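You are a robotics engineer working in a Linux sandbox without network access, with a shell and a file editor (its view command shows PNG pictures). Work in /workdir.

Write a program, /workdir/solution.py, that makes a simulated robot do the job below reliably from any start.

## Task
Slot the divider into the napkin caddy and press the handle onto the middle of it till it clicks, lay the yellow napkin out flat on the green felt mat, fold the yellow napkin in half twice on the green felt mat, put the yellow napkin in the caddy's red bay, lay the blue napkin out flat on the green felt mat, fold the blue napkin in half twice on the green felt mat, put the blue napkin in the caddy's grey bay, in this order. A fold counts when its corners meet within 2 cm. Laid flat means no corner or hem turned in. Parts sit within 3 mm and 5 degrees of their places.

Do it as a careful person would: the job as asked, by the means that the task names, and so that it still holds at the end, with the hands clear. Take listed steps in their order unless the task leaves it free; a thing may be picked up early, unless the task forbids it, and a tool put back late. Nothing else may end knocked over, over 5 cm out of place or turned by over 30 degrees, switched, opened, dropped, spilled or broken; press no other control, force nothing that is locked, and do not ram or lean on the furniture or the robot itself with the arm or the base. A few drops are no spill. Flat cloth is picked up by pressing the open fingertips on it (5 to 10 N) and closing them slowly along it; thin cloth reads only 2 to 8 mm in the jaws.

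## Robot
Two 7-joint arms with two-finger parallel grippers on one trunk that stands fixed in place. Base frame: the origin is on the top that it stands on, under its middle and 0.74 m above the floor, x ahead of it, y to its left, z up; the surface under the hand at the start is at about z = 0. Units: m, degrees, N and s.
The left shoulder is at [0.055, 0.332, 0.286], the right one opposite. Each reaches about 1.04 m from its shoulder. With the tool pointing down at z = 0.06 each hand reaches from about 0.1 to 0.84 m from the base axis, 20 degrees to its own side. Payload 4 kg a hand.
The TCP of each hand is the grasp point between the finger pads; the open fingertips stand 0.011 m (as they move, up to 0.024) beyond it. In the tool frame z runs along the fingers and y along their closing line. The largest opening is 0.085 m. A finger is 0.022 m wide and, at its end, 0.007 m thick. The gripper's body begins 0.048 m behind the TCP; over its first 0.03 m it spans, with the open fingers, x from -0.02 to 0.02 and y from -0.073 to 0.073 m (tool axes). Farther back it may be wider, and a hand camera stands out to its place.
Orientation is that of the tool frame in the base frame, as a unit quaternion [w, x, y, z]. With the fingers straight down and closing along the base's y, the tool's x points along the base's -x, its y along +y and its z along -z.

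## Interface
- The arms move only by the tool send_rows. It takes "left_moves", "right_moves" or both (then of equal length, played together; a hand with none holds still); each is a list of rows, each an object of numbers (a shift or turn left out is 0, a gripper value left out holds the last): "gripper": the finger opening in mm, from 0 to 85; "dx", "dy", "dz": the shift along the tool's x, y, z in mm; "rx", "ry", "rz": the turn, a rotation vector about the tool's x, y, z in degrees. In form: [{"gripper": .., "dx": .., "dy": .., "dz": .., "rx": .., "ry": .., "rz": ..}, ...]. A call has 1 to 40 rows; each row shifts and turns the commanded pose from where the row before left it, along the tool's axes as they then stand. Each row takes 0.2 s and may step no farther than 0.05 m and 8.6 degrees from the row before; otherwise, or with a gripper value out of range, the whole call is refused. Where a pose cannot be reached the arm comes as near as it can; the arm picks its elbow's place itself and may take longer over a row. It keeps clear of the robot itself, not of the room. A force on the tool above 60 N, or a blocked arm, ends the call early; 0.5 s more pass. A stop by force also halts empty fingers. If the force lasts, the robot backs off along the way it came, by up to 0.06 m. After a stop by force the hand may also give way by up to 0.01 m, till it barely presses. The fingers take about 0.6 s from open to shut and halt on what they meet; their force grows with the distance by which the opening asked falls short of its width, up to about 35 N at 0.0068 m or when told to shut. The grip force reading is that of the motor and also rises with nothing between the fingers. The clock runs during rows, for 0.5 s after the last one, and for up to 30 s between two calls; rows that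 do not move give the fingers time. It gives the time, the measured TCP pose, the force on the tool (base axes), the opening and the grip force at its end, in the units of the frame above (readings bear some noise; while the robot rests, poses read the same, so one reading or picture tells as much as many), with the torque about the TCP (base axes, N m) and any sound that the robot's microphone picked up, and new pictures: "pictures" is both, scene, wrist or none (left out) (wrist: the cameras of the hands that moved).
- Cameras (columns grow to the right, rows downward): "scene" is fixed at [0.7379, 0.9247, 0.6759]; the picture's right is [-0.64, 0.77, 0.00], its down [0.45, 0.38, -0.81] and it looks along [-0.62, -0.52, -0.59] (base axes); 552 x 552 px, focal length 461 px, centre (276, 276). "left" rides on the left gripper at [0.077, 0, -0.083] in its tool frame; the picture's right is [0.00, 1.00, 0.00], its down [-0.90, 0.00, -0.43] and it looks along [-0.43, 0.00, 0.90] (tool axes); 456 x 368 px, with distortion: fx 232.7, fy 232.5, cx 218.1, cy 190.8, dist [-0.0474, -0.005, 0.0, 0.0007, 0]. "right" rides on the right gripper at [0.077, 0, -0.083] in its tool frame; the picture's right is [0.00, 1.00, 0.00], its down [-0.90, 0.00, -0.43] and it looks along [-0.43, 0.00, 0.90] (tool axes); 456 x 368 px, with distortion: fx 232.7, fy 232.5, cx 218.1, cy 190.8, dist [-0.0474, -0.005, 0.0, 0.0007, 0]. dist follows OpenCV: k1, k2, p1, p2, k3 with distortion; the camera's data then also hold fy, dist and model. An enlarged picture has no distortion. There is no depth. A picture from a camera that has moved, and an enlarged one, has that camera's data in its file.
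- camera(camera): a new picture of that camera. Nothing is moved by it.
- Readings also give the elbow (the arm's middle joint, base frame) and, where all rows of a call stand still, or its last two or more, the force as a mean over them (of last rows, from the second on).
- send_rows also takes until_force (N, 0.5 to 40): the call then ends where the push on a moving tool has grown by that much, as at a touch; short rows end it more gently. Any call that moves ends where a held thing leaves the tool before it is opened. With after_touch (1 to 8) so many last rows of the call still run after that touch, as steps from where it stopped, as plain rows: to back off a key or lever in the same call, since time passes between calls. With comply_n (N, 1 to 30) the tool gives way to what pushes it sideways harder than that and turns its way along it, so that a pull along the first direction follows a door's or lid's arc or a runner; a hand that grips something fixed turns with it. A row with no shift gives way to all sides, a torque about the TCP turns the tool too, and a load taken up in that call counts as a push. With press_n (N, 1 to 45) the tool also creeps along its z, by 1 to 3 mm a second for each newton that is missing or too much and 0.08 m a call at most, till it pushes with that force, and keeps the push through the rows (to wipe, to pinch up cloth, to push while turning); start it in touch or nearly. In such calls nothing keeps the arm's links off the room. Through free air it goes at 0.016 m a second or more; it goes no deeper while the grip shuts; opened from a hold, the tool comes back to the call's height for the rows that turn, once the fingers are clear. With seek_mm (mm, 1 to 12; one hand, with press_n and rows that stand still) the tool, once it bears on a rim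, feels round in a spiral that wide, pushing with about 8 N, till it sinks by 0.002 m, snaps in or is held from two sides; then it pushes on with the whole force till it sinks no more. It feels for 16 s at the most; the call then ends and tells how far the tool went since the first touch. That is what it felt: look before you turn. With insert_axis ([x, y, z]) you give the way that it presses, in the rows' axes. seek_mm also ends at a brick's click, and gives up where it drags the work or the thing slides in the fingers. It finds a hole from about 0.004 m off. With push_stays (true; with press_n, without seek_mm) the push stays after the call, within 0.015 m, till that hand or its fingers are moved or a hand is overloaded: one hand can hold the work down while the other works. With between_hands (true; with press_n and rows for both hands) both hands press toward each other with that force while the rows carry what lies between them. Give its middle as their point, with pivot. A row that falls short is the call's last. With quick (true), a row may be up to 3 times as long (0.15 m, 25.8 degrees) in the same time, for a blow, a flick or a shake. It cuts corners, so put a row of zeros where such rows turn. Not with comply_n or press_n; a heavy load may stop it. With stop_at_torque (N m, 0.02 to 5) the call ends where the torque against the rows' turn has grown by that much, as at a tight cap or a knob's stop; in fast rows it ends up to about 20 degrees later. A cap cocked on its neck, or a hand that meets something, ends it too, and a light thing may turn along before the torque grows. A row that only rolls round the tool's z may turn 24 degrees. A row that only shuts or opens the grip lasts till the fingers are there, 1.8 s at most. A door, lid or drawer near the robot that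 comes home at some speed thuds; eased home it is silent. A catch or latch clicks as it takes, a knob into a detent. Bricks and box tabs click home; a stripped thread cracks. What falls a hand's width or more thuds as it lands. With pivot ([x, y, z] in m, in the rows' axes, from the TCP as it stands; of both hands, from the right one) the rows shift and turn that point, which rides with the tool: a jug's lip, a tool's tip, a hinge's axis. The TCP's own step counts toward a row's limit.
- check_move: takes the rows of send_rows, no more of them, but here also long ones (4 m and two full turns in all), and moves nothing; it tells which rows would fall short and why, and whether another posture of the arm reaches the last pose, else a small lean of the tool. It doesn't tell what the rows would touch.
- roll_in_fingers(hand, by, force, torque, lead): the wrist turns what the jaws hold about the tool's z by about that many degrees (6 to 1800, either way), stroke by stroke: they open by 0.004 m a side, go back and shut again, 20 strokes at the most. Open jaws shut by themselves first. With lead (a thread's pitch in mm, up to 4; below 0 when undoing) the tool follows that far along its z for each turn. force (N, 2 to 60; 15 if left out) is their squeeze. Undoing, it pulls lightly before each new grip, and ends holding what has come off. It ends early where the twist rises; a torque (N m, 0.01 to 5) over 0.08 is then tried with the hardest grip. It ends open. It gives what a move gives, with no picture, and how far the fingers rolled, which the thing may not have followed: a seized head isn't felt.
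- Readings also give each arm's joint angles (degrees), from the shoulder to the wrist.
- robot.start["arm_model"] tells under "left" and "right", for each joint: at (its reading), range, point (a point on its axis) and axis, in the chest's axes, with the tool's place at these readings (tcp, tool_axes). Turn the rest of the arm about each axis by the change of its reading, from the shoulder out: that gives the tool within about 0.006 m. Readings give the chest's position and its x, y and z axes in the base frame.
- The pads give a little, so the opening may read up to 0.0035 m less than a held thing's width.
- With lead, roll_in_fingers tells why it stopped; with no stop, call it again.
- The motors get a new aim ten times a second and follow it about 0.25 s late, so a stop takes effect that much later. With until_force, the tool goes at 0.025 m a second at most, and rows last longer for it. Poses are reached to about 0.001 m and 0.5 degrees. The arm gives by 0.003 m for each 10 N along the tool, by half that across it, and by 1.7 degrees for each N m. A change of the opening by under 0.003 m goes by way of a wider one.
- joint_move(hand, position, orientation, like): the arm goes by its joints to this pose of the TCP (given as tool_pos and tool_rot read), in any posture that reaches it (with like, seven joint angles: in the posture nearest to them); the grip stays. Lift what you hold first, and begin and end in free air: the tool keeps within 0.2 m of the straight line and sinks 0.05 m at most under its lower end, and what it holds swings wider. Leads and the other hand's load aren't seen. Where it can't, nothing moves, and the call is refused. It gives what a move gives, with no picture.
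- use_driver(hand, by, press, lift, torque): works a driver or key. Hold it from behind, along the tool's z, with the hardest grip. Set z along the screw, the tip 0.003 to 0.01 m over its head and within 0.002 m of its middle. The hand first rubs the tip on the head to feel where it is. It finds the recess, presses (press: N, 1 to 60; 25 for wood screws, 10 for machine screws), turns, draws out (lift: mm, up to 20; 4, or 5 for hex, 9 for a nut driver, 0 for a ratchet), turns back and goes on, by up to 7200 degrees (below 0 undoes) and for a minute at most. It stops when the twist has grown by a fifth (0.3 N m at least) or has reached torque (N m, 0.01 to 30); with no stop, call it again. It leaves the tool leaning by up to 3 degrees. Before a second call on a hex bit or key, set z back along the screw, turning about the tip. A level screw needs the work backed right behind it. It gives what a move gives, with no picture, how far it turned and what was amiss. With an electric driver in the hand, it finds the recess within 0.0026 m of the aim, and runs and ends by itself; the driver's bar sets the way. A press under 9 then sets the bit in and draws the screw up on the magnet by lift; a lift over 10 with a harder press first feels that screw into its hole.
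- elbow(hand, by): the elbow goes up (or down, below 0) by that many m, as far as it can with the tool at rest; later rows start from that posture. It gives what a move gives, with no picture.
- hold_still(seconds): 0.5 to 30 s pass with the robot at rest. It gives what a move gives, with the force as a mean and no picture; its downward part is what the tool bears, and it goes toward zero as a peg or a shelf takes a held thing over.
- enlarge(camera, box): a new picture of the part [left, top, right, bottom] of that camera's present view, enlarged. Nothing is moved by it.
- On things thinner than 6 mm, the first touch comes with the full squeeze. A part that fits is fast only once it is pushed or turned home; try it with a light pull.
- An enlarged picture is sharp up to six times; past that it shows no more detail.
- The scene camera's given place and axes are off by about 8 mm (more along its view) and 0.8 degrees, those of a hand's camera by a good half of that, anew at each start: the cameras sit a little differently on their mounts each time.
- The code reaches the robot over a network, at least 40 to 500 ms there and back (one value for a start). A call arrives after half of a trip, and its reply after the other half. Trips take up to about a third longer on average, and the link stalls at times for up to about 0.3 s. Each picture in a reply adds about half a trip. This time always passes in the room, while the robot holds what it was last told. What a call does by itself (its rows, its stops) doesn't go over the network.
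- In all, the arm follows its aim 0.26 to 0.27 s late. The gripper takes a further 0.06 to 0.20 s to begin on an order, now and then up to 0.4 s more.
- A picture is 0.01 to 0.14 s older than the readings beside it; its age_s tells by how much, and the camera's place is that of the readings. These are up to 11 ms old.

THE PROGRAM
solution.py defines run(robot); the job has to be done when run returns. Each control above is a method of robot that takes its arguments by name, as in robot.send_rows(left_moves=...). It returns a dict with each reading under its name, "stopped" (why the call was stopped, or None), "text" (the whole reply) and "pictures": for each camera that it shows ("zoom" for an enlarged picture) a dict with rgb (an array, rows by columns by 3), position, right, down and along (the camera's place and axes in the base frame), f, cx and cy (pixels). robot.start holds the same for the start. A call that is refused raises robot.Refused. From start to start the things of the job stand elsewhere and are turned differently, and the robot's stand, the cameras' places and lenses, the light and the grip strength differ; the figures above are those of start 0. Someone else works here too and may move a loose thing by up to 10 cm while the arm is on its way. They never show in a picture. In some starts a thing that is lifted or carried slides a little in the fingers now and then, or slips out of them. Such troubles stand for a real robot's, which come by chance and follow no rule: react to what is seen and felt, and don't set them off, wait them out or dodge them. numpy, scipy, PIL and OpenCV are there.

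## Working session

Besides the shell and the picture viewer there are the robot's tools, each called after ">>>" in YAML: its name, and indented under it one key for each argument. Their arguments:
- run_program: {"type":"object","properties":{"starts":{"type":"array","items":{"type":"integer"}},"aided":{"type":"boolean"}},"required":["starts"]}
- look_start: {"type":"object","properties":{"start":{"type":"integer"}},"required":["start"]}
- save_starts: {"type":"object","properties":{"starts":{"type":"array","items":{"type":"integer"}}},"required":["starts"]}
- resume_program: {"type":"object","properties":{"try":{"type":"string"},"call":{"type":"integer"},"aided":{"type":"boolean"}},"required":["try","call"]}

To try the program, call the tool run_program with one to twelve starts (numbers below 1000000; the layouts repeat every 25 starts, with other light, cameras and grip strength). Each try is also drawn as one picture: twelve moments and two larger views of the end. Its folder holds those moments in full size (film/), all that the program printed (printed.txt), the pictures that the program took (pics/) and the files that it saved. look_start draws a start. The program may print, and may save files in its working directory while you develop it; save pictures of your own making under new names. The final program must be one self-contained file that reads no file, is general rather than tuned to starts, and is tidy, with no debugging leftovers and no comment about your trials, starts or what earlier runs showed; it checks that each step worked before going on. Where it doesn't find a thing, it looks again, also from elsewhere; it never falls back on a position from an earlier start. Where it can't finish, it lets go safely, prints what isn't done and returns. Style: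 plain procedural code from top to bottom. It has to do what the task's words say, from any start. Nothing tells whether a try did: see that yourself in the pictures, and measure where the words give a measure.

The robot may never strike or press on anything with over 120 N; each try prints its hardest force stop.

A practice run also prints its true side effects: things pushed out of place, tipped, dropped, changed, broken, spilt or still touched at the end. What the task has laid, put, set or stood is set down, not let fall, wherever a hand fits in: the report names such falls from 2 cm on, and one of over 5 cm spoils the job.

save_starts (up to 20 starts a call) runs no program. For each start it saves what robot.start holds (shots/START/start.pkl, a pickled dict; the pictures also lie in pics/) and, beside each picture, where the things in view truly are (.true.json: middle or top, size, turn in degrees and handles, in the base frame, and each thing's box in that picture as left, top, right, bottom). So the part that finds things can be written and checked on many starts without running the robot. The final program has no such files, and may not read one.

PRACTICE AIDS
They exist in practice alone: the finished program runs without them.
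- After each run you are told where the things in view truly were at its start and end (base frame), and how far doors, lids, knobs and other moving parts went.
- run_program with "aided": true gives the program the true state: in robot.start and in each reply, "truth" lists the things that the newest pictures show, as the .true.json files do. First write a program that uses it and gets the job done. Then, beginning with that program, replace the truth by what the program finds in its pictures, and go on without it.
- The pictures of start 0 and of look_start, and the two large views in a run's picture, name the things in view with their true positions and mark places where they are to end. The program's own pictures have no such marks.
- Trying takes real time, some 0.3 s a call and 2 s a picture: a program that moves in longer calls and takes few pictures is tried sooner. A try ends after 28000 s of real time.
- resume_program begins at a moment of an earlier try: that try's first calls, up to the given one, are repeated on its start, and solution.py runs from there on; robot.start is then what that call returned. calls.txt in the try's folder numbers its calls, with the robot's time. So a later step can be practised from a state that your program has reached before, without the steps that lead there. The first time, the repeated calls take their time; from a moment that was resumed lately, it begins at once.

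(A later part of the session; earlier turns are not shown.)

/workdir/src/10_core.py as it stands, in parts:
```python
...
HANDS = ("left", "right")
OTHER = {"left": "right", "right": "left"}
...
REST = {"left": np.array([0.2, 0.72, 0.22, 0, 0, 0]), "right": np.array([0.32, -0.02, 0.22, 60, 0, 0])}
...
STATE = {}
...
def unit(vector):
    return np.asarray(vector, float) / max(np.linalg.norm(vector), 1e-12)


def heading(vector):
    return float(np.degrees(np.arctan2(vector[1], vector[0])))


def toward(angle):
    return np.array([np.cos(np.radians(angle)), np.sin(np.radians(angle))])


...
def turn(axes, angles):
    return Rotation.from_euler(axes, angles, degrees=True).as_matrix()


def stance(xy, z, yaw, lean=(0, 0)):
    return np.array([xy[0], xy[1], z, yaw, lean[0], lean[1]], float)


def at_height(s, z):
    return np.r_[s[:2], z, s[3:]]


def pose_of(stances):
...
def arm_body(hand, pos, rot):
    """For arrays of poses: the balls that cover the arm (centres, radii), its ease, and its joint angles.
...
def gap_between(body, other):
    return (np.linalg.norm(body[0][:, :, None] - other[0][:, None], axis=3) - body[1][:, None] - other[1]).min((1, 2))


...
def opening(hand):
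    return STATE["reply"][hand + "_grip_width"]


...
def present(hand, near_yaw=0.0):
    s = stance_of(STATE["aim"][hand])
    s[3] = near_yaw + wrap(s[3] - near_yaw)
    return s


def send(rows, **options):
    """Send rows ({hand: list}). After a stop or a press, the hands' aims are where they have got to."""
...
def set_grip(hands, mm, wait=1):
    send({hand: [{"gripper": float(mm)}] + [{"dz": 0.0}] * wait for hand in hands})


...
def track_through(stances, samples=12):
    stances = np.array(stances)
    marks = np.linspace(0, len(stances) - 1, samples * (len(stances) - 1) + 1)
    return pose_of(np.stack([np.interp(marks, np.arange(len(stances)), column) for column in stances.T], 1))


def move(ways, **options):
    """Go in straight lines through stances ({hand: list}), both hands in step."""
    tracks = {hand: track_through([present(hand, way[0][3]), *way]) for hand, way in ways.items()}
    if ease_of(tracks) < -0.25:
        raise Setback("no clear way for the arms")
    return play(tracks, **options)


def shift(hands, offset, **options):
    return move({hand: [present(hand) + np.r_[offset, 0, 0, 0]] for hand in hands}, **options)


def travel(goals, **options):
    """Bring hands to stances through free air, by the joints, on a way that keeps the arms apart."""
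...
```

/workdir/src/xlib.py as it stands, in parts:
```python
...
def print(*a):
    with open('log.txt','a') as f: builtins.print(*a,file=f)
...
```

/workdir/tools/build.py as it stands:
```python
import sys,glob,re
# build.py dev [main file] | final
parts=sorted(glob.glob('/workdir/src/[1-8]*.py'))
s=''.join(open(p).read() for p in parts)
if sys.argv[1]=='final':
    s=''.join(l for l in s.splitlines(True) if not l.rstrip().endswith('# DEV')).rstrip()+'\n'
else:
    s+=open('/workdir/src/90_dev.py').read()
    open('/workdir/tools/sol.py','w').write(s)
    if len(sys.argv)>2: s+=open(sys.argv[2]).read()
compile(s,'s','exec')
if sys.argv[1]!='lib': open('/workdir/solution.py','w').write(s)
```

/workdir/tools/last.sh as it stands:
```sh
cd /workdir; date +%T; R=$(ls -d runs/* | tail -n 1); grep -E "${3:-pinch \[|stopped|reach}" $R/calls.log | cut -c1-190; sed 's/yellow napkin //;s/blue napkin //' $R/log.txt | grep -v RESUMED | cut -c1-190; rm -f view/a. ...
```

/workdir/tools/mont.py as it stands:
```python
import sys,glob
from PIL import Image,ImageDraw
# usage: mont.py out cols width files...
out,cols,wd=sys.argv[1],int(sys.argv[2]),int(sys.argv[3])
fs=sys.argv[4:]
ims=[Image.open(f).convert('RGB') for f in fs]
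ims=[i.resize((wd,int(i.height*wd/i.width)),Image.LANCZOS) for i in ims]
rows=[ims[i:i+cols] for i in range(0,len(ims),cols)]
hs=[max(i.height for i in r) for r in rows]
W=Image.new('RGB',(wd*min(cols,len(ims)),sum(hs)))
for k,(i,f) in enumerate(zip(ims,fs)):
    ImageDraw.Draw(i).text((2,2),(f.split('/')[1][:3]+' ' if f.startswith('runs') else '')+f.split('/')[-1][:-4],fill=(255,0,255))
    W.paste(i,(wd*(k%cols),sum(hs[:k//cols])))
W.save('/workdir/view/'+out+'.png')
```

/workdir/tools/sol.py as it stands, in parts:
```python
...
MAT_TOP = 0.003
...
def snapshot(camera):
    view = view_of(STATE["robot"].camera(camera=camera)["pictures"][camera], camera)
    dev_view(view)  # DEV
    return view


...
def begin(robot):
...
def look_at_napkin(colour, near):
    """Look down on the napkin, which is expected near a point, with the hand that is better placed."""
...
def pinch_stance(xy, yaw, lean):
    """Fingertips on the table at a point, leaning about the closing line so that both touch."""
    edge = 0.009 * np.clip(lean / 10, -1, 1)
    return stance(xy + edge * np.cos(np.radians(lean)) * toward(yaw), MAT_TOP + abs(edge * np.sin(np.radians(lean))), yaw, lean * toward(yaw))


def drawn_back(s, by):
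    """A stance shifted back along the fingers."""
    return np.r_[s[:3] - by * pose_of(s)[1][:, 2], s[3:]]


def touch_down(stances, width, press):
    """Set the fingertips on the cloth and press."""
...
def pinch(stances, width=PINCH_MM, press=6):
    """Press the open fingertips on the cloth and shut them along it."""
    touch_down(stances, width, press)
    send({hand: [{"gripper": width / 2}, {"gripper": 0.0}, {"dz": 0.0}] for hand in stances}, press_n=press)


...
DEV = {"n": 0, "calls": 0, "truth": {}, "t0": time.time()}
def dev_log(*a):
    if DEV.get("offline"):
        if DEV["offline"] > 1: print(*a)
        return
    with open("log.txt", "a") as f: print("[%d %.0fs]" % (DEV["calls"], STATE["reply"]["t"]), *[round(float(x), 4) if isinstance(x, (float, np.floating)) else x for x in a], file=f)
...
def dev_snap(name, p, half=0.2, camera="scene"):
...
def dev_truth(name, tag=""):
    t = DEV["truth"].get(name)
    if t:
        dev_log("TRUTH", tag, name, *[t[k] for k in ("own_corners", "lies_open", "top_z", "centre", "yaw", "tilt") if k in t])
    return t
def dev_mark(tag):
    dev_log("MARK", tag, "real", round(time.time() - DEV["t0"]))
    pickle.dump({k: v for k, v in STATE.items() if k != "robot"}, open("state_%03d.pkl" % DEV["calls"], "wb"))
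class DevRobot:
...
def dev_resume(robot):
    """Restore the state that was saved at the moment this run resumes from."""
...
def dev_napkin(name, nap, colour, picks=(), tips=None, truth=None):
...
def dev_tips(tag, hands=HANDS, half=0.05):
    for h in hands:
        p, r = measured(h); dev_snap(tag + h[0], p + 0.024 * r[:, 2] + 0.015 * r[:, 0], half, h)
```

View /workdir/view/a.png

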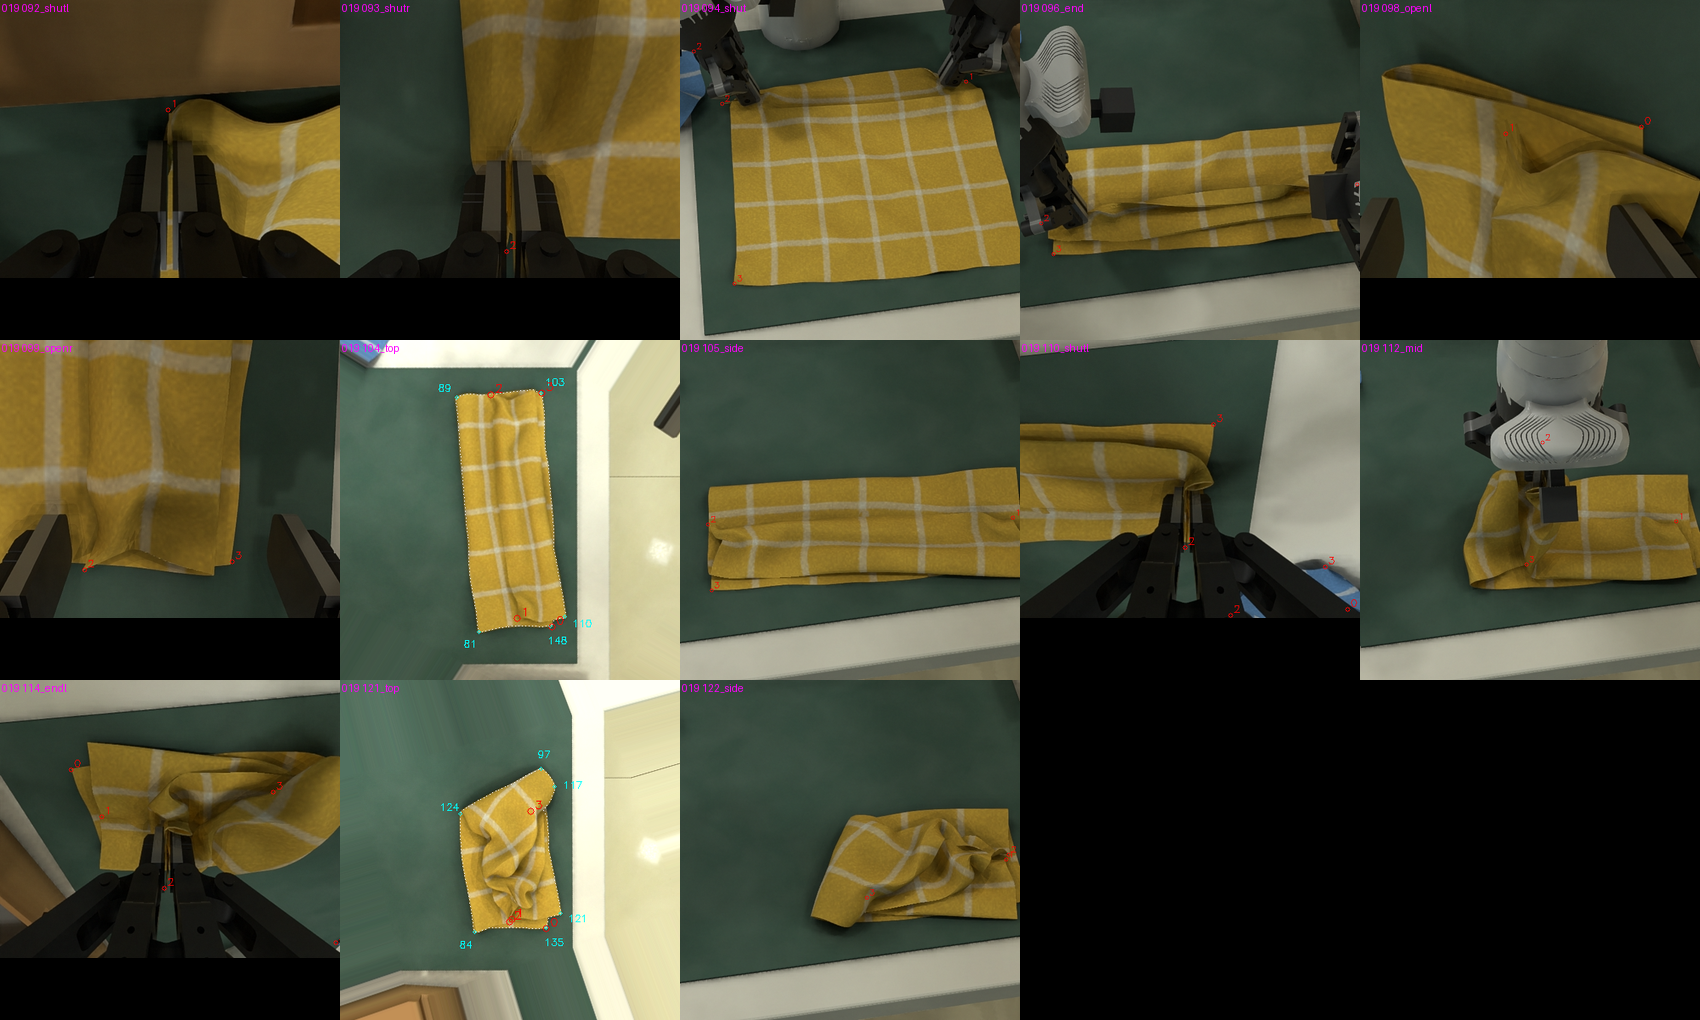

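```bash
cd /workdir && cat > exp/e7.py <<'E'
def run(robot):
    robot=DevRobot(robot);dev_resume(robot);N='yellow napkin'
    def top(tag):
        nap=look_at_napkin('yellow',(0.3,0.36));dev_napkin('top',nap,'yellow');dev_snap('side',[0.32,0.36,0.02],0.15)
        return np.array(dev_truth(N,tag)['own_corners'])[:,:2]
    snapshot('scene');C=np.array(dev_truth(N)['own_corners'])[:,:2]
    s=pinch_stance(C[1]+[0.012,-0.004],45,-22)
    travel({'left':at_height(s,0.08)},grip=0);touch_down({'left':s},0,3)
    move({'left':[present('left')+[-0.025,0.02,0,0,0,0]]},step=0.006,press_n=3,settle=0);shift(['left'],(0,0,0.07))
    snapshot('scene');C=np.array(dev_truth(N)['own_corners'])[:,:2]
    a,b=(C[0]+C[1])/2,(C[2]+C[3])/2;v=unit(a-b);yaw=heading(v);u=np.array([v[1],-v[0]])
    S={'left':pinch_stance(a-0.016*v,yaw,-20),'right':pinch_stance(b+0.016*v,yaw,12)}
    travel({h:at_height(S[h],0.08) for h in HANDS},grip=75)
    touch_down(S,75,6);send({h:[{'gripper':w} for w in (50.,28.,10.)] for h in HANDS},press_n=6);dev_tips('gather',['left'])
    shift(HANDS,(0,0,0.018),step=0.006,settle=1);dev_tips('risen',['left']);set_grip(HANDS,0);dev_log('w',opening('left'),opening('right'))
    def at(h,x,z,lean): return S[h]+np.r_[x*u+(0.002*v if h=='right' else -0.002*v),z,0,lean*u]
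    move({h:[at(h,0,0.16,0)] for h in HANDS},step=0.02);dev_snap('hang',[0.28,0.36,0.08],0.17);dev_truth(N,'hang');dev_tips('hang',['left'],0.08)
    move({h:[at(h,0.13,0.14,10),at(h,0.03,0.035,40),at(h,0.0,0.014,40)] for h in HANDS},step=0.015);dev_snap('laid',[0.32,0.36,0.03],0.15);dev_tips('laid',['left'],0.08)
    set_grip(HANDS,16);move({h:[drawn_back(present(h),0.04),drawn_back(present(h),0.04)+[0.03,0,0.04,0,0,0]] for h in HANDS},step=0.015)
    C=top('fold1');dev_mark('fold1')
    v=unit(C[0]+C[1]-C[2]-C[3]);u=np.array([v[1],-v[0]]);n=min((C[0]+C[3])/2,(C[1]+C[2])/2,key=lambda p:p@u)
    s=pinch_stance(n-0.02*u,heading(u),0);S={'left':s}
    travel({'left':at_height(s,0.08)},grip=60);pinch(S,60,9);dev_tips('shut',['left'],0.08);dev_truth(N,'shut')
    move({'left':[at_height(s,0.05)]},step=0.02);dev_tips('up',['left'],0.08);dev_snap('up',[0.35,0.36,0.03],0.15);dev_truth(N,'up')
E
python3 tools/build.py dev exp/e7.py && python3 -u tools/dry.py runs/012_start7/state_079.pkl v 2>&1 | grep -E "ease|line|dry" | cut -c1-150
```

```text
  ease -1.26 left 36 of 37 -0.35 [ 79.  48. 141. -76.  42.  75.] [  0.31   0.46   0.02  82.69  37.13 -24.92]
  ease -1.26 right 36 of 37 -1.26 [ 90.  58.  83. -60.  50.  52.] [ 0.28  0.26  0.02 82.69 41.2   6.82]
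  File "/workdir/tools/dry.py", line 38, in <module>
    os.chdir(tempfile.mkdtemp());r=R();G['run'](r);print('dry ok',round(r.r['t']-r.start['t']),'s',os.getcwd())
  File "/workdir/solution.py", line 835, in run
  File "/workdir/solution.py", line 245, in move
```

```bash
cd /workdir && sed -i "s/a-0.016\*v,yaw,-20/a-0.016*v,yaw,-24/; s/b+0.016\*v,yaw,12/b+0.016*v,yaw,24/; s/0.035,40),at(h,0.0,0.014,40)/0.04,36),at(h,0.0,0.02,36)/" exp/e7.py; python3 tools/build.py dev exp/e7.py && python3 -u tools/dry.py runs/012_start7/state_079.pkl v 2>&1 | grep -E "ease|line|dry" | cut -c1-150
```

```text
  ease -0.60 left 36 of 37 -0.01 [ 75.  45. 136. -65.  43.  58.] [  0.31   0.46   0.03  82.69  32.66 -28.38]
  ease -0.60 right 36 of 37 -0.60 [ 88.  52.  98. -83.  37.  78.] [ 0.28  0.26  0.03 82.69 38.76 19.23]
  File "/workdir/tools/dry.py", line 38, in <module>
    os.chdir(tempfile.mkdtemp());r=R();G['run'](r);print('dry ok',round(r.r['t']-r.start['t']),'s',os.getcwd())
  File "/workdir/solution.py", line 835, in run
  File "/workdir/solution.py", line 245, in move
```

```bash
cd /workdir && sed -i "s/at(h,0.13,0.14,10),at(h,0.03,0.04,36),at(h,0.0,0.02,36)/at(h,0.15,0.14,10),at(h,0.05,0.04,36),at(h,0.025,0.02,34)/" exp/e7.py; python3 tools/build.py dev exp/e7.py && python3 -u tools/dry.py runs/012_start7/state_079.pkl v 2>&1 | grep -E "ease|line|dry" | cut -c1-150
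```

```text
  ease -0.56 left 0 of 25 0.21 [ 69.  44. 135. -68.  42.  53.] [  0.33   0.46   0.03  82.69  30.67 -28.13]
  ease -0.56 right 12 of 25 -0.56 [ 87.  47. 102. -80.  35.  74.] [ 0.28  0.24  0.06 82.69 36.78 19.48]
  File "/workdir/tools/dry.py", line 38, in <module>
    os.chdir(tempfile.mkdtemp());r=R();G['run'](r);print('dry ok',round(r.r['t']-r.start['t']),'s',os.getcwd())
  File "/workdir/solution.py", line 836, in run
  File "/workdir/solution.py", line 245, in move
```

```bash
cd /workdir && sed -i "s/drawn_back(present(h),0.04),drawn_back(present(h),0.04)+\[0.03,0,0.04,0,0,0\]/drawn_back(present(h),0.02),at(h,0.0,0.08,10)/" exp/e7.py; python3 tools/build.py dev exp/e7.py && python3 -u tools/dry.py runs/012_start7/state_079.pkl v 2>&1 | grep -E "ease|line|dry" | cut -c1-150
```

```text
  ease -0.05 left 0 of 25 0.21 [ 69.  44. 135. -68.  42.  53.] [  0.33   0.46   0.03  82.69  30.67 -28.13]
  ease -0.05 right 12 of 25 -0.05 [ 85.  49. 100. -83.  34.  76.] [ 0.29  0.25  0.04 82.69 36.78 19.48]
  ease -3.06 left 96 of 97 -3.06 [ 20.  -3. 161.  -0.  21.  27.] [ 0.15  0.36  0.08 -7.31  0.    0.  ]
  ease -5.24 left 64 of 97 -5.24 [ 20. -24. 146.   0.  58.  27.] [ 0.15  0.36  0.17 -7.31  0.    0.  ]
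  ease -5.24 left 32 of 97 -5.24 [ 20. -24. 146.   0.  58.  27.] [ 0.15  0.36  0.17 -7.31  0.    0.  ]
  ease -5.24 left 80 of 97 -5.24 [ 20. -24. 146.   0.  58.  27.] [ 0.15  0.36  0.17 -7.31  0.    0.  ]
  ease -5.24 left 72 of 97 -5.24 [ 20. -24. 146.   0.  58.  27.] [ 0.15  0.36  0.17 -7.31  0.    0.  ]
  ease -5.24 left 80 of 97 -5.24 [ 20. -24. 146.   0.  58.  27.] [ 0.15  0.36  0.17 -7.31  0.    0.  ]
  File "/workdir/tools/dry.py", line 38, in <module>
    os.chdir(tempfile.mkdtemp());r=R();G['run'](r);print('dry ok',round(r.r['t']-r.start['t']),'s',os.getcwd())
  File "/workdir/solution.py", line 840, in run
  File "/workdir/solution.py", line 278, in travel
```

>>> resume_program:
  try: "012_start7"
  call: 79
  aided: true

```text
start 7: the program ran to its end; ended at 340 s after 38 calls; force stops 0; side effects: yellow napkin is still touched; picture: runs/020_start7/film.png
truly, at the start (base frame, m): napkin caddy middle [0.258, 0.663, 0.02], turned 94.0 degrees; caddy divider middle [0.173, 0.658, 0.044], turned 94.0 degrees; caddy handle middle [0.348, 0.669, 0.017], turned 104.0 degrees; yellow napkin middle [0.366, 0.165, 0.017], its own corners [[0.359, 0.057, 0.001], [0.417, 0.141, 0.001], [0.299, 0.26, 0.006], [0.309, 0.14, 0.001]], 32% lying open; green felt mat top [0.25, 0.375, 0.003], turned 90.0 degrees; caddy's red bay top [0.349, 0.669, 0.006], turned 94.0 degrees; blue napkin middle [0.119, 0.102, 0.016], its own corners [[0.093, 0.046, 0.001], [0.04, 0.152, 0.012], [0.089, 0.209, 0.004], [0.217, 0.113, 0.001]], 36% lying open; caddy's grey bay top [0.168, 0.658, 0.006], turned 94.0 degrees; teal sock middle [0.27, -0.11, 0.004], its own corners (two of the hem, then the upper outer ends) [[0.413, -0.142, 0.005], [0.276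, -0.044, 0.005], [0.119, -0.122, 0.006], [0.147, -0.172, 0.007]], the middle of its top edge [0.299, -0.114, 0.001], 100% lying open; teal sock middle [0.27, -0.215, 0.004], its own corners (two of the hem, then the upper outer ends) [[0.413, -0.247, 0.005], [0.276, -0.149, 0.005], [0.119, -0.227, 0.006], [0.147, -0.277, 0.007]], the middle of its top edge [0.299, -0.219, 0.001], 100% lying open
truly, at the end (base frame, m): napkin caddy middle [0.258, 0.663, 0.02], turned 94.0 degrees; caddy divider middle [0.173, 0.658, 0.044], turned 94.0 degrees; caddy handle middle [0.348, 0.669, 0.017], turned 104.0 degrees; yellow napkin middle [0.359, 0.363, 0.017], its own corners [[0.458, 0.428, 0.001], [0.402, 0.477, 0.004], [0.393, 0.221, 0.004], [0.41, 0.268, 0.004]], 46% lying open; green felt mat top [0.25, 0.375, 0.003], turned 90.0 degrees; caddy's red bay top [0.349, 0.669, 0.006], turned 94.0 degrees; blue napkin middle [0.119, 0.102, 0.016], its own corners [[0.093, 0.046, 0.001], [0.04, 0.152, 0.012], [0.089, 0.208, 0.004], [0.217, 0.113, 0.001]], 36% lying open; teal sock middle [0.27, -0.11, 0.004], its own corners (two of the hem, then the upper outer ends) [[0.413, -0.142, 0.005], [0.276, -0.044, 0.005], [0.119, -0.122, 0.006], [0.147, -0.172, 0.007]], the middle of its top edge [0.299, -0.114, 0.001], 100% lying open; teal sock middle [0.27, -0.215, 0.004], its own corners (two of the hem, then the upper outer ends) [[0.413, -0.247, 0.005], [0.276, -0.149, 0.005], [0.119, -0.227, 0.006], [0.147, -0.277, 0.007]], the middle of its top edge [0.299, -0.219, 0.001], 100% lying open
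```

```bash
bash /workdir/tools/last.sh
```

```text
15:11:00
106 317.7 top>look_at_napkin>travel [] {'hand': 'right', 'by': 0.15} R 320.1,-20.6,243.4 w85.1 F-0.4,-0.3,0.1 j18/-21  {'right hand out of reach, approached as far as the arm can': 'row 1'}
113 335.5 pinch [3] {'press_n': 9} L 377.4,350.7,28.9 w2.2 F-0.5,-0.6,8.4 j32/-2  
[80 261s] TRUTH  [[0.433, 0.494, 0.004], [0.188, 0.479, 0.01], [0.149, 0.241, 0.021], [0.407, 0.225, 0.004]] 0.9 0.021 [0.294, 0.364, 0.006]
[86 274s] TRUTH  [[0.43, 0.498, 0.004], [0.161, 0.502, 0.012], [0.15, 0.238, 0.023], [0.407, 0.225, 0.004]] 0.96 0.023 [0.288, 0.369, 0.005]
[96 293s] w 0.0023 0.0022
[98 296s] TRUTH hang [[0.294, 0.507, 0.067], [0.282, 0.494, 0.064], [0.271, 0.23, 0.062], [0.287, 0.238, 0.065]] 0.15 0.177 [0.289, 0.372, 0.117]
[109 318s] TRUTH fold1 [[0.422, 0.501, 0.004], [0.399, 0.48, 0.004], [0.393, 0.22, 0.004], [0.398, 0.227, 0.004]] 0.48 0.025 [0.352, 0.366, 0.006]
[109 318s] MARK fold1 real 142
[114 336s] TRUTH shut [[0.446, 0.459, 0.001], [0.402, 0.477, 0.004], [0.393, 0.221, 0.004], [0.407, 0.249, 0.004]] 0.47 0.026 [0.357, 0.363, 0.008]
[117 338s] TRUTH up [[0.458, 0.428, 0.001], [0.402, 0.477, 0.004], [0.393, 0.221, 0.004], [0.41, 0.268, 0.004]] 0.46 0.065 [0.359, 0.363, 0.017]
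```

View /workdir/view/a.png

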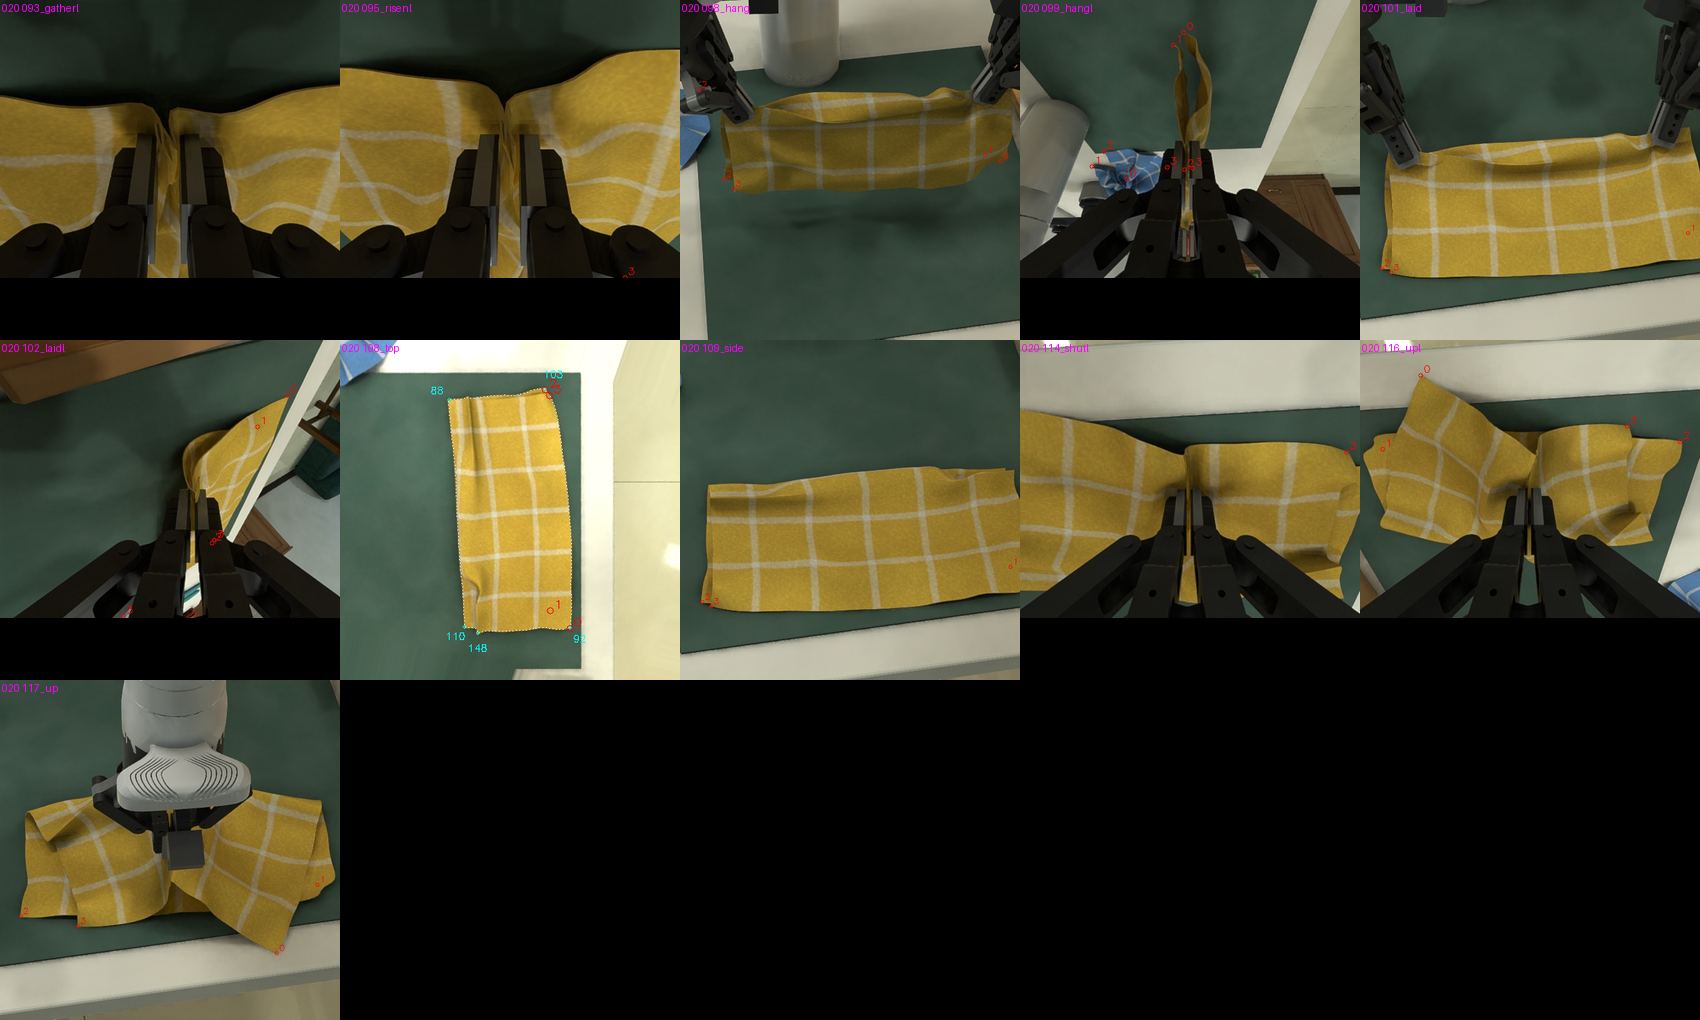

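```bash
cd /workdir && python3 - <<'E'
p='src/10_core.py';s=open(p).read()
s=s.rstrip('\n')+'''


def variants(wanted, slack):
    """Stances near a wanted one, with their departures from it and what these cost.

    slack tells how many degrees matter little: of twist, of lean about the closing line, and of lean along it.
    """
    steps = [np.linspace(-2, 2, count) if amount else [0] for amount, count in zip(slack, (5, 11, 7))]
    units = np.array(np.meshgrid(*steps)).reshape(3, -1).T
    away = units * slack
    yaw = wanted[3] + away[:, 0]
    lean = wanted[4:] + away[:, 1:2] * toward(yaw).T + away[:, 2:] * toward(yaw + 90).T
    return np.c_[np.tile(wanted[:3], (len(away), 1)), yaw, lean], away, (units ** 2).sum(1)


def cheapest_chain(stages, extra):
    """One variant from each stage, so that their costs and the changes between them add up to the least."""
    total, pointers = stages[0]["cost"] + extra[0], []
    for stage, more in zip(stages[1:], extra[1:]):
        through = total[:, None] + stage["change"]
        pointers.append(through.argmin(0))
        total = through.min(0) + stage["cost"] + more
    chain = [int(total.argmin())]
    for pointer in pointers[::-1]:
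        chain.insert(0, int(pointer[chain[0]]))
    return chain, total.min()


def fit_ways(wanted, slacks, flips=(0, 180)):
    """Twist and lean the wanted stances ({hand: list}) till the arms can pass through them in step.

    A flip turns a hand about its fingers for the whole way. Gives the cost and the ways, or (inf, None).
    """
    def strain(ease):
        return 3 * np.clip(1 - ease, 0, 1) ** 2 + 30 * np.maximum(0.2 - ease, 0)

    def stages_of(hand, flip):
        stages = []
        for s, slack in zip(wanted[hand], slacks):
            stances, away, cost = variants(s + [0, 0, 0, flip, 0, 0], slack)
            centres, radii, ease, joints = arm_body(hand, *pose_of(stances))
            keep = ease >= min(0, ease.max())
            stage = {"stances": stances[keep], "away": away[keep], "joints": joints[keep], "body": (centres[keep], radii),
                     "cost": (cost + strain(ease))[keep]}
            if stages:
                stage["change"] = (((stages[-1]["away"][:, None] - stage["away"]) / 25) ** 2).sum(2) + (
                    np.abs(stages[-1]["joints"][:, None] - stage["joints"]).max(2) / 70) ** 4
            stages.append(stage)
        return stages

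    options = {hand: [stages_of(hand, flip) for flip in flips] for hand in wanted}
    best = np.inf, None
    for choice in np.ndindex(*[len(flips)] * len(wanted)):
        stages = {hand: options[hand][i] for hand, i in zip(wanted, choice)}
        chains = {hand: cheapest_chain(stages[hand], [0] * len(slacks)) for hand in wanted}
        if sum(cost for _, cost in chains.values()) > best[0]:
            continue
        for hand, weight in zip(HANDS * 3, (0.03, 0.1, 0.3, 1, 1, 1)) if len(wanted) == 2 else ():
            others = [(stage["body"][0][i:i + 1], stage["body"][1]) for stage, i in zip(stages[OTHER[hand]], chains[OTHER[hand]][0])]
            chains[hand] = cheapest_chain(stages[hand], [weight * strain((gap_between(stage["body"], other) - 0.008) / 0.025)
                                                         for stage, other in zip(stages[hand], others)])
        ways = {hand: [stage["stances"][i] for stage, i in zip(stages[hand], chains[hand][0])] for hand in wanted}
        cost = sum(cost for _, cost in chains.values())
        bodies = [arm_body(hand, *track_through(way, 3)) for hand, way in ways.items()]
        if cost < best[0] and min(body[2].min() for body in bodies) > -0.1 and (len(bodies) == 1 or gap_between(*bodies).min() > 0.008):
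            best = cost, ways
    return best


'''
open(p,'w').write(s)
E
python3 tools/build.py lib
cat > tools/off.py <<'E'
import sys,pickle,glob,json,time;sys.path.insert(0,'/workdir/tools')
from sol import *
DEV['offline']=1
def load(n):
    class R: start=pickle.load(open(f'/workdir/shots/{n}/start.pkl','rb'))
    begin(R)
    T={}
    for c in ('scene','left','right'):
        for t in json.load(open(f'/workdir/shots/{n}/pics/000_{c}.true.json')): T[t['name']]=t
    STATE['mat']=np.r_[T['green felt mat']['top'][:2],0,0.366,0.346]
    c=T['napkin caddy'];A=turn('z',c['yaw']-90)
    STATE['obstacles']=[(np.array(c['centre']),A,np.array([0.185,0.095,0.02])),(np.r_[c['centre'][:2],0.04],A,np.array([0.004,0.107,0.038])),(np.r_[c['centre'][:2],0.08],A,np.array([0.011,0.045,0.012]))]
    STATE['aim']={h:pose_of(REST[h]) for h in HANDS}
    return T
E
cat > /tmp/p.py <<'E'
import sys;sys.path.insert(0,'/workdir/tools')
from off import *
L={}
for n in range(25):
    T=load(n);L.setdefault(tuple(STATE['mat'][:2]),[]).append((n,T['napkin caddy']['centre'][0],round(T['napkin caddy']['yaw'])))
for k,v in L.items(): print(np.array(k),v)
for n in [v[0][0] for v in L.values()]:
    load(n);m=STATE['mat'][:2];print('mat',m)
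    c=m+[0.04,-0.02]
    for rot in (-90,-70,-50,50,70,90):
      out=[]
      for sgn in (1,-1):
        best=(np.inf,)
        v=toward(90+rot);d=sgn*toward(rot)
        ext=0.135*abs(v)+0.0675*abs(d)
        for fy in (-1,0,1):
            g=m+(np.array([0.18,0.168])-ext)*[1,fy]
            W={}
            for h,k in (('left',1),('right',-1)):
                def S(mid,z,a): return stance(mid+k*0.115*toward(90+a),z,90+a)
                top=g-0.11*d
                W[h]=[S(c,0.004,0),S(c,0.15,0),S((c+top)/2,0.15,rot/2),S(top,0.14,rot),S(g-0.02*d,0.1,rot),S(g+0.05*d,0.012,rot)]
            t=time.time();cost,w=fit_ways(W,[(0,20,0),(10,20,20),(10,20,20),(10,20,20),(8,20,15),(5,20,10)])
            best=min(best,(round(cost,1),fy))
        out.append(best)
      print(rot,out,round(time.time()-t,2))
E
python3 /tmp/p.py | sed 's/np.float64//g'
```

```text
Traceback (most recent call last):
  File "/tmp/p.py", line 5, in <module>
    T=load(n);L.setdefault(tuple(STATE['mat'][:2]),[]).append((n,T['napkin caddy']['centre'][0],round(T['napkin caddy']['yaw'])))
  File "/workdir/tools/off.py", line 9, in load
    for t in json.load(open(f'/workdir/shots/{n}/pics/000_{c}.true.json')): T[t['name']]=t
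                                                                              ~^^^^^^^^
TypeError: string indices must be integers, not 'str'
```

```bash
cd /workdir && sed -i "s/true.json')): T/true.json'))['things']: T/" tools/off.py && python3 /tmp/p.py | sed 's/np.float64//g'
```

```text
[0.25  0.375] [(0, 0.174, -87), (1, 0.131, -84), (2, 0.242, 90), (4, 0.16, 91), (6, 0.235, 93), (7, 0.258, 94), (8, 0.253, 91), (13, 0.215, 89), (14, 0.24, 88), (15, 0.231, 90), (17, 0.259, 92), (20, 0.25, 93)]
[0.25  0.425] [(3, 0.216, 90), (18, 0.218, 90), (21, 0.238, 91)]
[0.2   0.425] [(5, 0.213, 91), (9, 0.144, 91), (10, 0.098, 87), (11, 0.173, 89), (12, 0.124, -82), (16, 0.214, 92), (19, 0.18, 94), (22, 0.171, 90), (23, 0.179, 89), (24, 0.184, 92)]
mat [0.25  0.375]
-90 [((5.9), -1), ((3.4), -1)] 0.67
-70 [((8.6), 0), ((3.0), -1)] 0.3
-50 [((10.2), 1), ((2.5), -1)] 0.32
50 [((11.7), 1), ((10.5), 1)] 0.24
70 [((13.5), -1), ((14.4), -1)] 0.35
90 [((17.0), -1), ((13.7), -1)] 0.27
mat [0.25  0.425]
-90 [((8.1), -1), ((4.7), -1)] 0.49
-70 [((9.0), -1), ((4.2), -1)] 0.56
-50 [((9.4), 1), ((3.0), -1)] 0.4
50 [((8.6), 0), ((10.5), -1)] 0.3
70 [((17.5), -1), ((14.2), -1)] 0.25
90 [((19.1), -1), ((16.6), -1)] 0.52
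mat [0.2   0.425]
-90 [((18.6), 0), ((10.5), -1)] 0.49
-70 [((19.9), 0), ((16.3), 0)] 0.54
-50 [((34.0), 0), ((14.8), 1)] 0.27
50 [((10.2), 1), ((10.6), 0)] 0.27
70 [(inf,), ((20.8), 0)] 0.22
90 [((30.1), -1), ((26.3), -1)] 0.54
```

```bash
cd /workdir && cat > exp/common.py <<'E'
N='yellow napkin'
def top(tag,near=(0.3,0.36)):
    nap=look_at_napkin('yellow',near);dev_napkin('top',nap,'yellow');dev_snap('side',np.r_[nap['middle'],0.02],0.15)
    return np.array(dev_truth(N,tag)['own_corners'])[:,:2]
def corners():
    snapshot('scene');return np.array(dev_truth(N)['own_corners'])[:,:2]
def seat(ways):
    out={}
    for h,w in ways.items():
        x=pose_of(w[0])[1][:,0];off=0.009*np.clip(x[2]/0.17,-1,1)*x
        out[h]=[s+np.r_[off,0,0,0] for s in w]
    return out
def part(W,a,b=None): return {h:w[a:b] for h,w in W.items()}
def first(W): return {h:w[0] for h,w in W.items()}
def plough(S,inward,width,press=5,n=5):
    touch_down(S,width,press)
    rows={}
    for h in S:
        d=STATE['aim'][h][1].T@np.r_[inward[h],0]*(width/2-3)/n
        rows[h]=[dict(gripper=width*(1-k/n),dx=d[0],dy=d[1],dz=d[2]) for k in range(1,n+1)]+[{'dz':0.}]*3
    send(rows,press_n=press)
E
cat exp/common.py > exp/e8.py; cat >> exp/e8.py <<'E'
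def run(robot):
    robot=DevRobot(robot);dev_resume(robot)
    C=corners()
    s=pinch_stance(C[1]+[0.012,-0.004],45,-22)
    travel({'left':at_height(s,0.08)},grip=0);touch_down({'left':s},0,3)
    move({'left':[present('left')+[-0.025,0.02,0,0,0,0]]},step=0.006,press_n=3,settle=0);shift(['left'],(0,0,0.07))
    C=corners()
    a,b=(C[0]+C[1])/2,(C[2]+C[3])/2;c=(a+b)/2;y0=heading(a-b);half=np.linalg.norm(a-b)/2-0.016
    g=np.array([0.29,0.3]);d=np.array([0,1.]);W={}
    for h,k in (('left',1),('right',-1)):
        S=lambda mid,z,y,r=half-0.002: stance(mid+k*r*toward(y),z,y)
        W[h]=[S(c,MAT_TOP,y0,half),S(c,0.14,y0),S(g-0.05*d,0.14,y0/2),S(g-0.13*d,0.125,0),S(g-0.07*d,0.107,0),S(g-0.02*d,0.082,0),S(g+0.02*d,0.045,0),S(g+0.045*d,0.014,0)]
    cost,W=fit_ways(W,[(0,15,0),(10,15,15),(10,15,20),(10,20,20),(10,20,20),(10,20,20),(8,20,15),(5,20,10)]);W=seat(W);dev_log(cost,W)
    travel({h:at_height(W[h][0],0.08) for h in HANDS},grip=50)
    pinch(first(W),50);move(part(W,1,4),step=0.02);dev_snap('hang',[0.28,0.2,0.08],0.17);dev_truth(N,'hang')
    move(part(W,4),step=0.015);dev_snap('laid',[0.29,0.3,0.03],0.15)
    set_grip(HANDS,24);move({h:[W[h][-1]+np.r_[0.03*d,0,0,0,0],W[h][-1]+np.r_[0.03*d,0.05,0,0,0]] for h in HANDS},step=0.012)
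    C=top('fold1',g);dev_mark('fold1')
E
python3 tools/build.py dev exp/e8.py && python3 -u tools/dry.py runs/012_start7/state_079.pkl v 2>&1 | grep -E "ease|line|dry|rror" | cut -c1-150
```

```text
  ease -0.31 left 96 of 97 1.05 [ 13.   7.  91.  -8.  95. 119.] [   0.35    0.35    0.33 -105.    -10.85  -10.63]
  ease -0.31 right 0 of 97 0.73 [72. 68. 33. 18. 78. 69.] [  0.18   0.38   0.06  -0.   -16.     6.67]
  ease -0.42 left 96 of 97 1.05 [ 13.   7.  91.  -8.  95. 119.] [   0.35    0.35    0.33 -105.    -10.85  -10.63]
  ease -0.42 right 32 of 97 -0.11 [72. 67. 16. 17. 95. 74.] [  0.18   0.37   0.17   0.   -16.     6.67]
  ease -0.05 left 64 of 97 1.05 [ 13.   7.  91.  -8.  95. 119.] [   0.35    0.35    0.33 -105.    -10.85  -10.63]
  ease -0.05 right 0 of 97 0.73 [72. 68. 33. 18. 78. 69.] [  0.18   0.38   0.06  -0.   -16.     6.67]
  ease -0.99 left 96 of 97 1.05 [ 13.   7.  91.  -8.  95. 119.] [   0.35    0.35    0.33 -105.    -10.85  -10.63]
  ease -0.99 right 16 of 97 -0.11 [72. 67. 16. 17. 95. 74.] [  0.18   0.37   0.17   0.   -16.     6.67]
  ease -1.02 left 64 of 97 1.05 [ 13.   7.  91.  -8.  95. 119.] [   0.35    0.35    0.33 -105.    -10.85  -10.63]
  ease -1.02 right 32 of 97 -0.11 [72. 67. 16. 17. 95. 74.] [  0.18   0.37   0.17   0.   -16.     6.67]
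  ease -1.14 left 32 of 97 1.05 [ 13.   7.  91.  -8.  95. 119.] [   0.35    0.35    0.33 -105.    -10.85  -10.63]
  ease -1.14 right 0 of 97 0.73 [72. 68. 33. 18. 78. 69.] [  0.18   0.38   0.06  -0.   -16.     6.67]
  ease -1.06 left 96 of 97 1.05 [ 13.   7.  91.  -8.  95. 119.] [   0.35    0.35    0.33 -105.    -10.85  -10.63]
  ease -1.06 right 64 of 97 -0.11 [72. 67. 16. 17. 95. 74.] [  0.18   0.37   0.17   0.   -16.     6.67]
  ease -1.15 left 64 of 97 1.05 [ 13.   7.  91.  -8.  95. 119.] [   0.35    0.35    0.33 -105.    -10.85  -10.63]
  ease -1.15 right 16 of 97 -0.11 [72. 67. 16. 17. 95. 74.] [  0.18   0.37   0.17   0.   -16.     6.67]
  ease -1.70 left 32 of 97 1.05 [ 13.   7.  91.  -8.  95. 119.] [   0.35    0.35    0.33 -105.    -10.85  -10.63]
  ease -1.70 right 32 of 97 -0.11 [72. 67. 16. 17. 95. 74.] [  0.18   0.37   0.17   0.   -16.     6.67]
  ease -0.67 left 96 of 97 1.05 [ 13.   7.  91.  -8.  95. 119.] [   0.35    0.35    0.33 -105.    -10.85  -10.63]
  ease -0.67 right 24 of 97 -0.11 [72. 67. 16. 17. 95. 74.] [  0.18   0.37   0.17   0.   -16.     6.67]
  ease -1.69 left 64 of 97 1.05 [ 13.   7.  91.  -8.  95. 119.] [   0.35    0.35    0.33 -105.    -10.85  -10.63]
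  ease -1.69 right 64 of 97 -0.11 [72. 67. 16. 17. 95. 74.] [  0.18   0.37   0.17   0.   -16.     6.67]
  ease -0.93 left 32 of 97 1.05 [ 13.   7.  91.  -8.  95. 119.] [   0.35    0.35    0.33 -105.    -10.85  -10.63]
  ease -0.93 right 16 of 97 -0.11 [72. 67. 16. 17. 95. 74.] [  0.18   0.37   0.17   0.   -16.     6.67]
  ease -1.60 left 80 of 97 1.05 [ 13.   7.  91.  -8.  95. 119.] [   0.35    0.35    0.33 -105.    -10.85  -10.63]
  ease -1.60 right 32 of 97 -0.11 [72. 67. 16. 17. 95. 74.] [  0.18   0.37   0.17   0.   -16.     6.67]
  ease -0.03 left 72 of 97 1.05 [ 13.   7.  91.  -8.  95. 119.] [   0.35    0.35    0.33 -105.    -10.85  -10.63]
  ease -0.03 right 0 of 97 0.73 [72. 68. 33. 18. 78. 69.] [  0.18   0.38   0.06  -0.   -16.     6.67]
  ease -0.99 left 96 of 97 1.05 [ 13.   7.  91.  -8.  95. 119.] [   0.35    0.35    0.33 -105.    -10.85  -10.63]
  ease -0.99 right 16 of 97 -0.11 [72. 67. 16. 17. 95. 74.] [  0.18   0.37   0.17   0.   -16.     6.67]
  ease -0.99 left 64 of 97 1.05 [ 13.   7.  91.  -8.  95. 119.] [   0.35    0.35    0.33 -105.    -10.85  -10.63]
  ease -0.99 right 24 of 97 -0.11 [72. 67. 16. 17. 95. 74.] [  0.18   0.37   0.17   0.   -16.     6.67]
  ease -1.69 left 32 of 97 1.05 [ 13.   7.  91.  -8.  95. 119.] [   0.35    0.35    0.33 -105.    -10.85  -10.63]
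  ease -1.69 right 64 of 97 -0.11 [72. 67. 16. 17. 95. 74.] [  0.18   0.37   0.17   0.   -16.     6.67]
  ease -1.60 left 80 of 97 1.05 [ 13.   7.  91.  -8.  95. 119.] [   0.35    0.35    0.33 -105.    -10.85  -10.63]
  ease -1.60 right 16 of 97 -0.11 [72. 67. 16. 17. 95. 74.] [  0.18   0.37   0.17   0.   -16.     6.67]
  ease -0.11 left 72 of 97 1.05 [ 13.   7.  91.  -8.  95. 119.] [   0.35    0.35    0.33 -105.    -10.85  -10.63]
  ease -0.11 right 32 of 97 -0.11 [72. 67. 16. 17. 95. 74.] [  0.18   0.37   0.17   0.   -16.     6.67]
  ease -1.15 left 64 of 97 1.05 [ 13.   7.  91.  -8.  95. 119.] [   0.35    0.35    0.33 -105.    -10.85  -10.63]
  ease -1.15 right 16 of 97 -0.11 [72. 67. 16. 17. 95. 74.] [  0.18   0.37   0.17   0.   -16.     6.67]
  ease -1.24 left 32 of 97 1.05 [ 13.   7.  91.  -8.  95. 119.] [   0.35    0.35    0.33 -105.    -10.85  -10.63]
  ease -1.24 right 24 of 97 -0.11 [72. 67. 16. 17. 95. 74.] [  0.18   0.37   0.17   0.   -16.     6.67]
  ease -0.93 left 80 of 97 1.05 [ 13.   7.  91.  -8.  95. 119.] [   0.35    0.35    0.33 -105.    -10.85  -10.63]
  ease -0.93 right 64 of 97 -0.11 [72. 67. 16. 17. 95. 74.] [  0.18   0.37   0.17   0.   -16.     6.67]
  ease -1.07 left 72 of 97 1.05 [ 13.   7.  91.  -8.  95. 119.] [   0.35    0.35    0.33 -105.    -10.85  -10.63]
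  ease -1.07 right 16 of 97 -0.11 [72. 67. 16. 17. 95. 74.] [  0.18   0.37   0.17   0.   -16.     6.67]
  ease -0.11 left 80 of 97 1.05 [ 13.   7.  91.  -8.  95. 119.] [   0.35    0.35    0.33 -105.    -10.85  -10.63]
  ease -0.11 right 32 of 97 -0.11 [72. 67. 16. 17. 95. 74.] [  0.18   0.37   0.17   0.   -16.     6.67]
  ease -0.93 left 32 of 97 1.05 [ 13.   7.  91.  -8.  95. 119.] [   0.35    0.35    0.33 -105.    -10.85  -10.63]
  ease -0.93 right 16 of 97 -0.11 [72. 67. 16. 17. 95. 74.] [  0.18   0.37   0.17   0.   -16.     6.67]
  ease -1.60 left 80 of 97 1.05 [ 13.   7.  91.  -8.  95. 119.] [   0.35    0.35    0.33 -105.    -10.85  -10.63]
  ease -1.60 right 24 of 97 -0.11 [72. 67. 16. 17. 95. 74.] [  0.18   0.37   0.17   0.   -16.     6.67]
  ease -0.11 left 72 of 97 1.05 [ 13.   7.  91.  -8.  95. 119.] [   0.35    0.35    0.33 -105.    -10.85  -10.63]
  ease -0.11 right 64 of 97 -0.11 [72. 67. 16. 17. 95. 74.] [  0.18   0.37   0.17   0.   -16.     6.67]
  ease -0.19 left 80 of 97 1.05 [ 13.   7.  91.  -8.  95. 119.] [   0.35    0.35    0.33 -105.    -10.85  -10.63]
  ease -0.19 right 16 of 97 -0.11 [72. 67. 16. 17. 95. 74.] [  0.18   0.37   0.17   0.   -16.     6.67]
  ease -1.60 left 80 of 97 1.05 [ 13.   7.  91.  -8.  95. 119.] [   0.35    0.35    0.33 -105.    -10.85  -10.63]
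  ease -1.60 right 16 of 97 -0.11 [72. 67. 16. 17. 95. 74.] [  0.18   0.37   0.17   0.   -16.     6.67]
  ease -0.22 left 72 of 97 1.05 [ 13.   7.  91.  -8.  95. 119.] [   0.35    0.35    0.33 -105.    -10.85  -10.63]
  ease -0.22 right 24 of 97 -0.11 [72. 67. 16. 17. 95. 74.] [  0.18   0.37   0.17   0.   -16.     6.67]
  ease -0.11 left 80 of 97 1.05 [ 13.   7.  91.  -8.  95. 119.] [   0.35    0.35    0.33 -105.    -10.85  -10.63]
  ease -0.11 right 64 of 97 -0.11 [72. 67. 16. 17. 95. 74.] [  0.18   0.37   0.17   0.   -16.     6.67]
  ease -1.07 left 72 of 97 1.05 [ 13.   7.  91.  -8.  95. 119.] [   0.35    0.35    0.33 -105.    -10.85  -10.63]
  ease -1.07 right 16 of 97 -0.11 [72. 67. 16. 17. 95. 74.] [  0.18   0.37   0.17   0.   -16.     6.67]
  ease -0.11 left 80 of 97 1.05 [ 13.   7.  91.  -8.  95. 119.] [   0.35    0.35    0.33 -105.    -10.85  -10.63]
  ease -0.11 right 24 of 97 -0.11 [72. 67. 16. 17. 95. 74.] [  0.18   0.37   0.17   0.   -16.     6.67]
  ease -0.19 left 80 of 97 1.05 [ 13.   7.  91.  -8.  95. 119.] [   0.35    0.35    0.33 -105.    -10.85  -10.63]
  ease -0.19 right 16 of 97 -0.11 [72. 67. 16. 17. 95. 74.] [  0.18   0.37   0.17   0.   -16.     6.67]
dry ok 39 s /tmp/tmp6i6jh69z
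```

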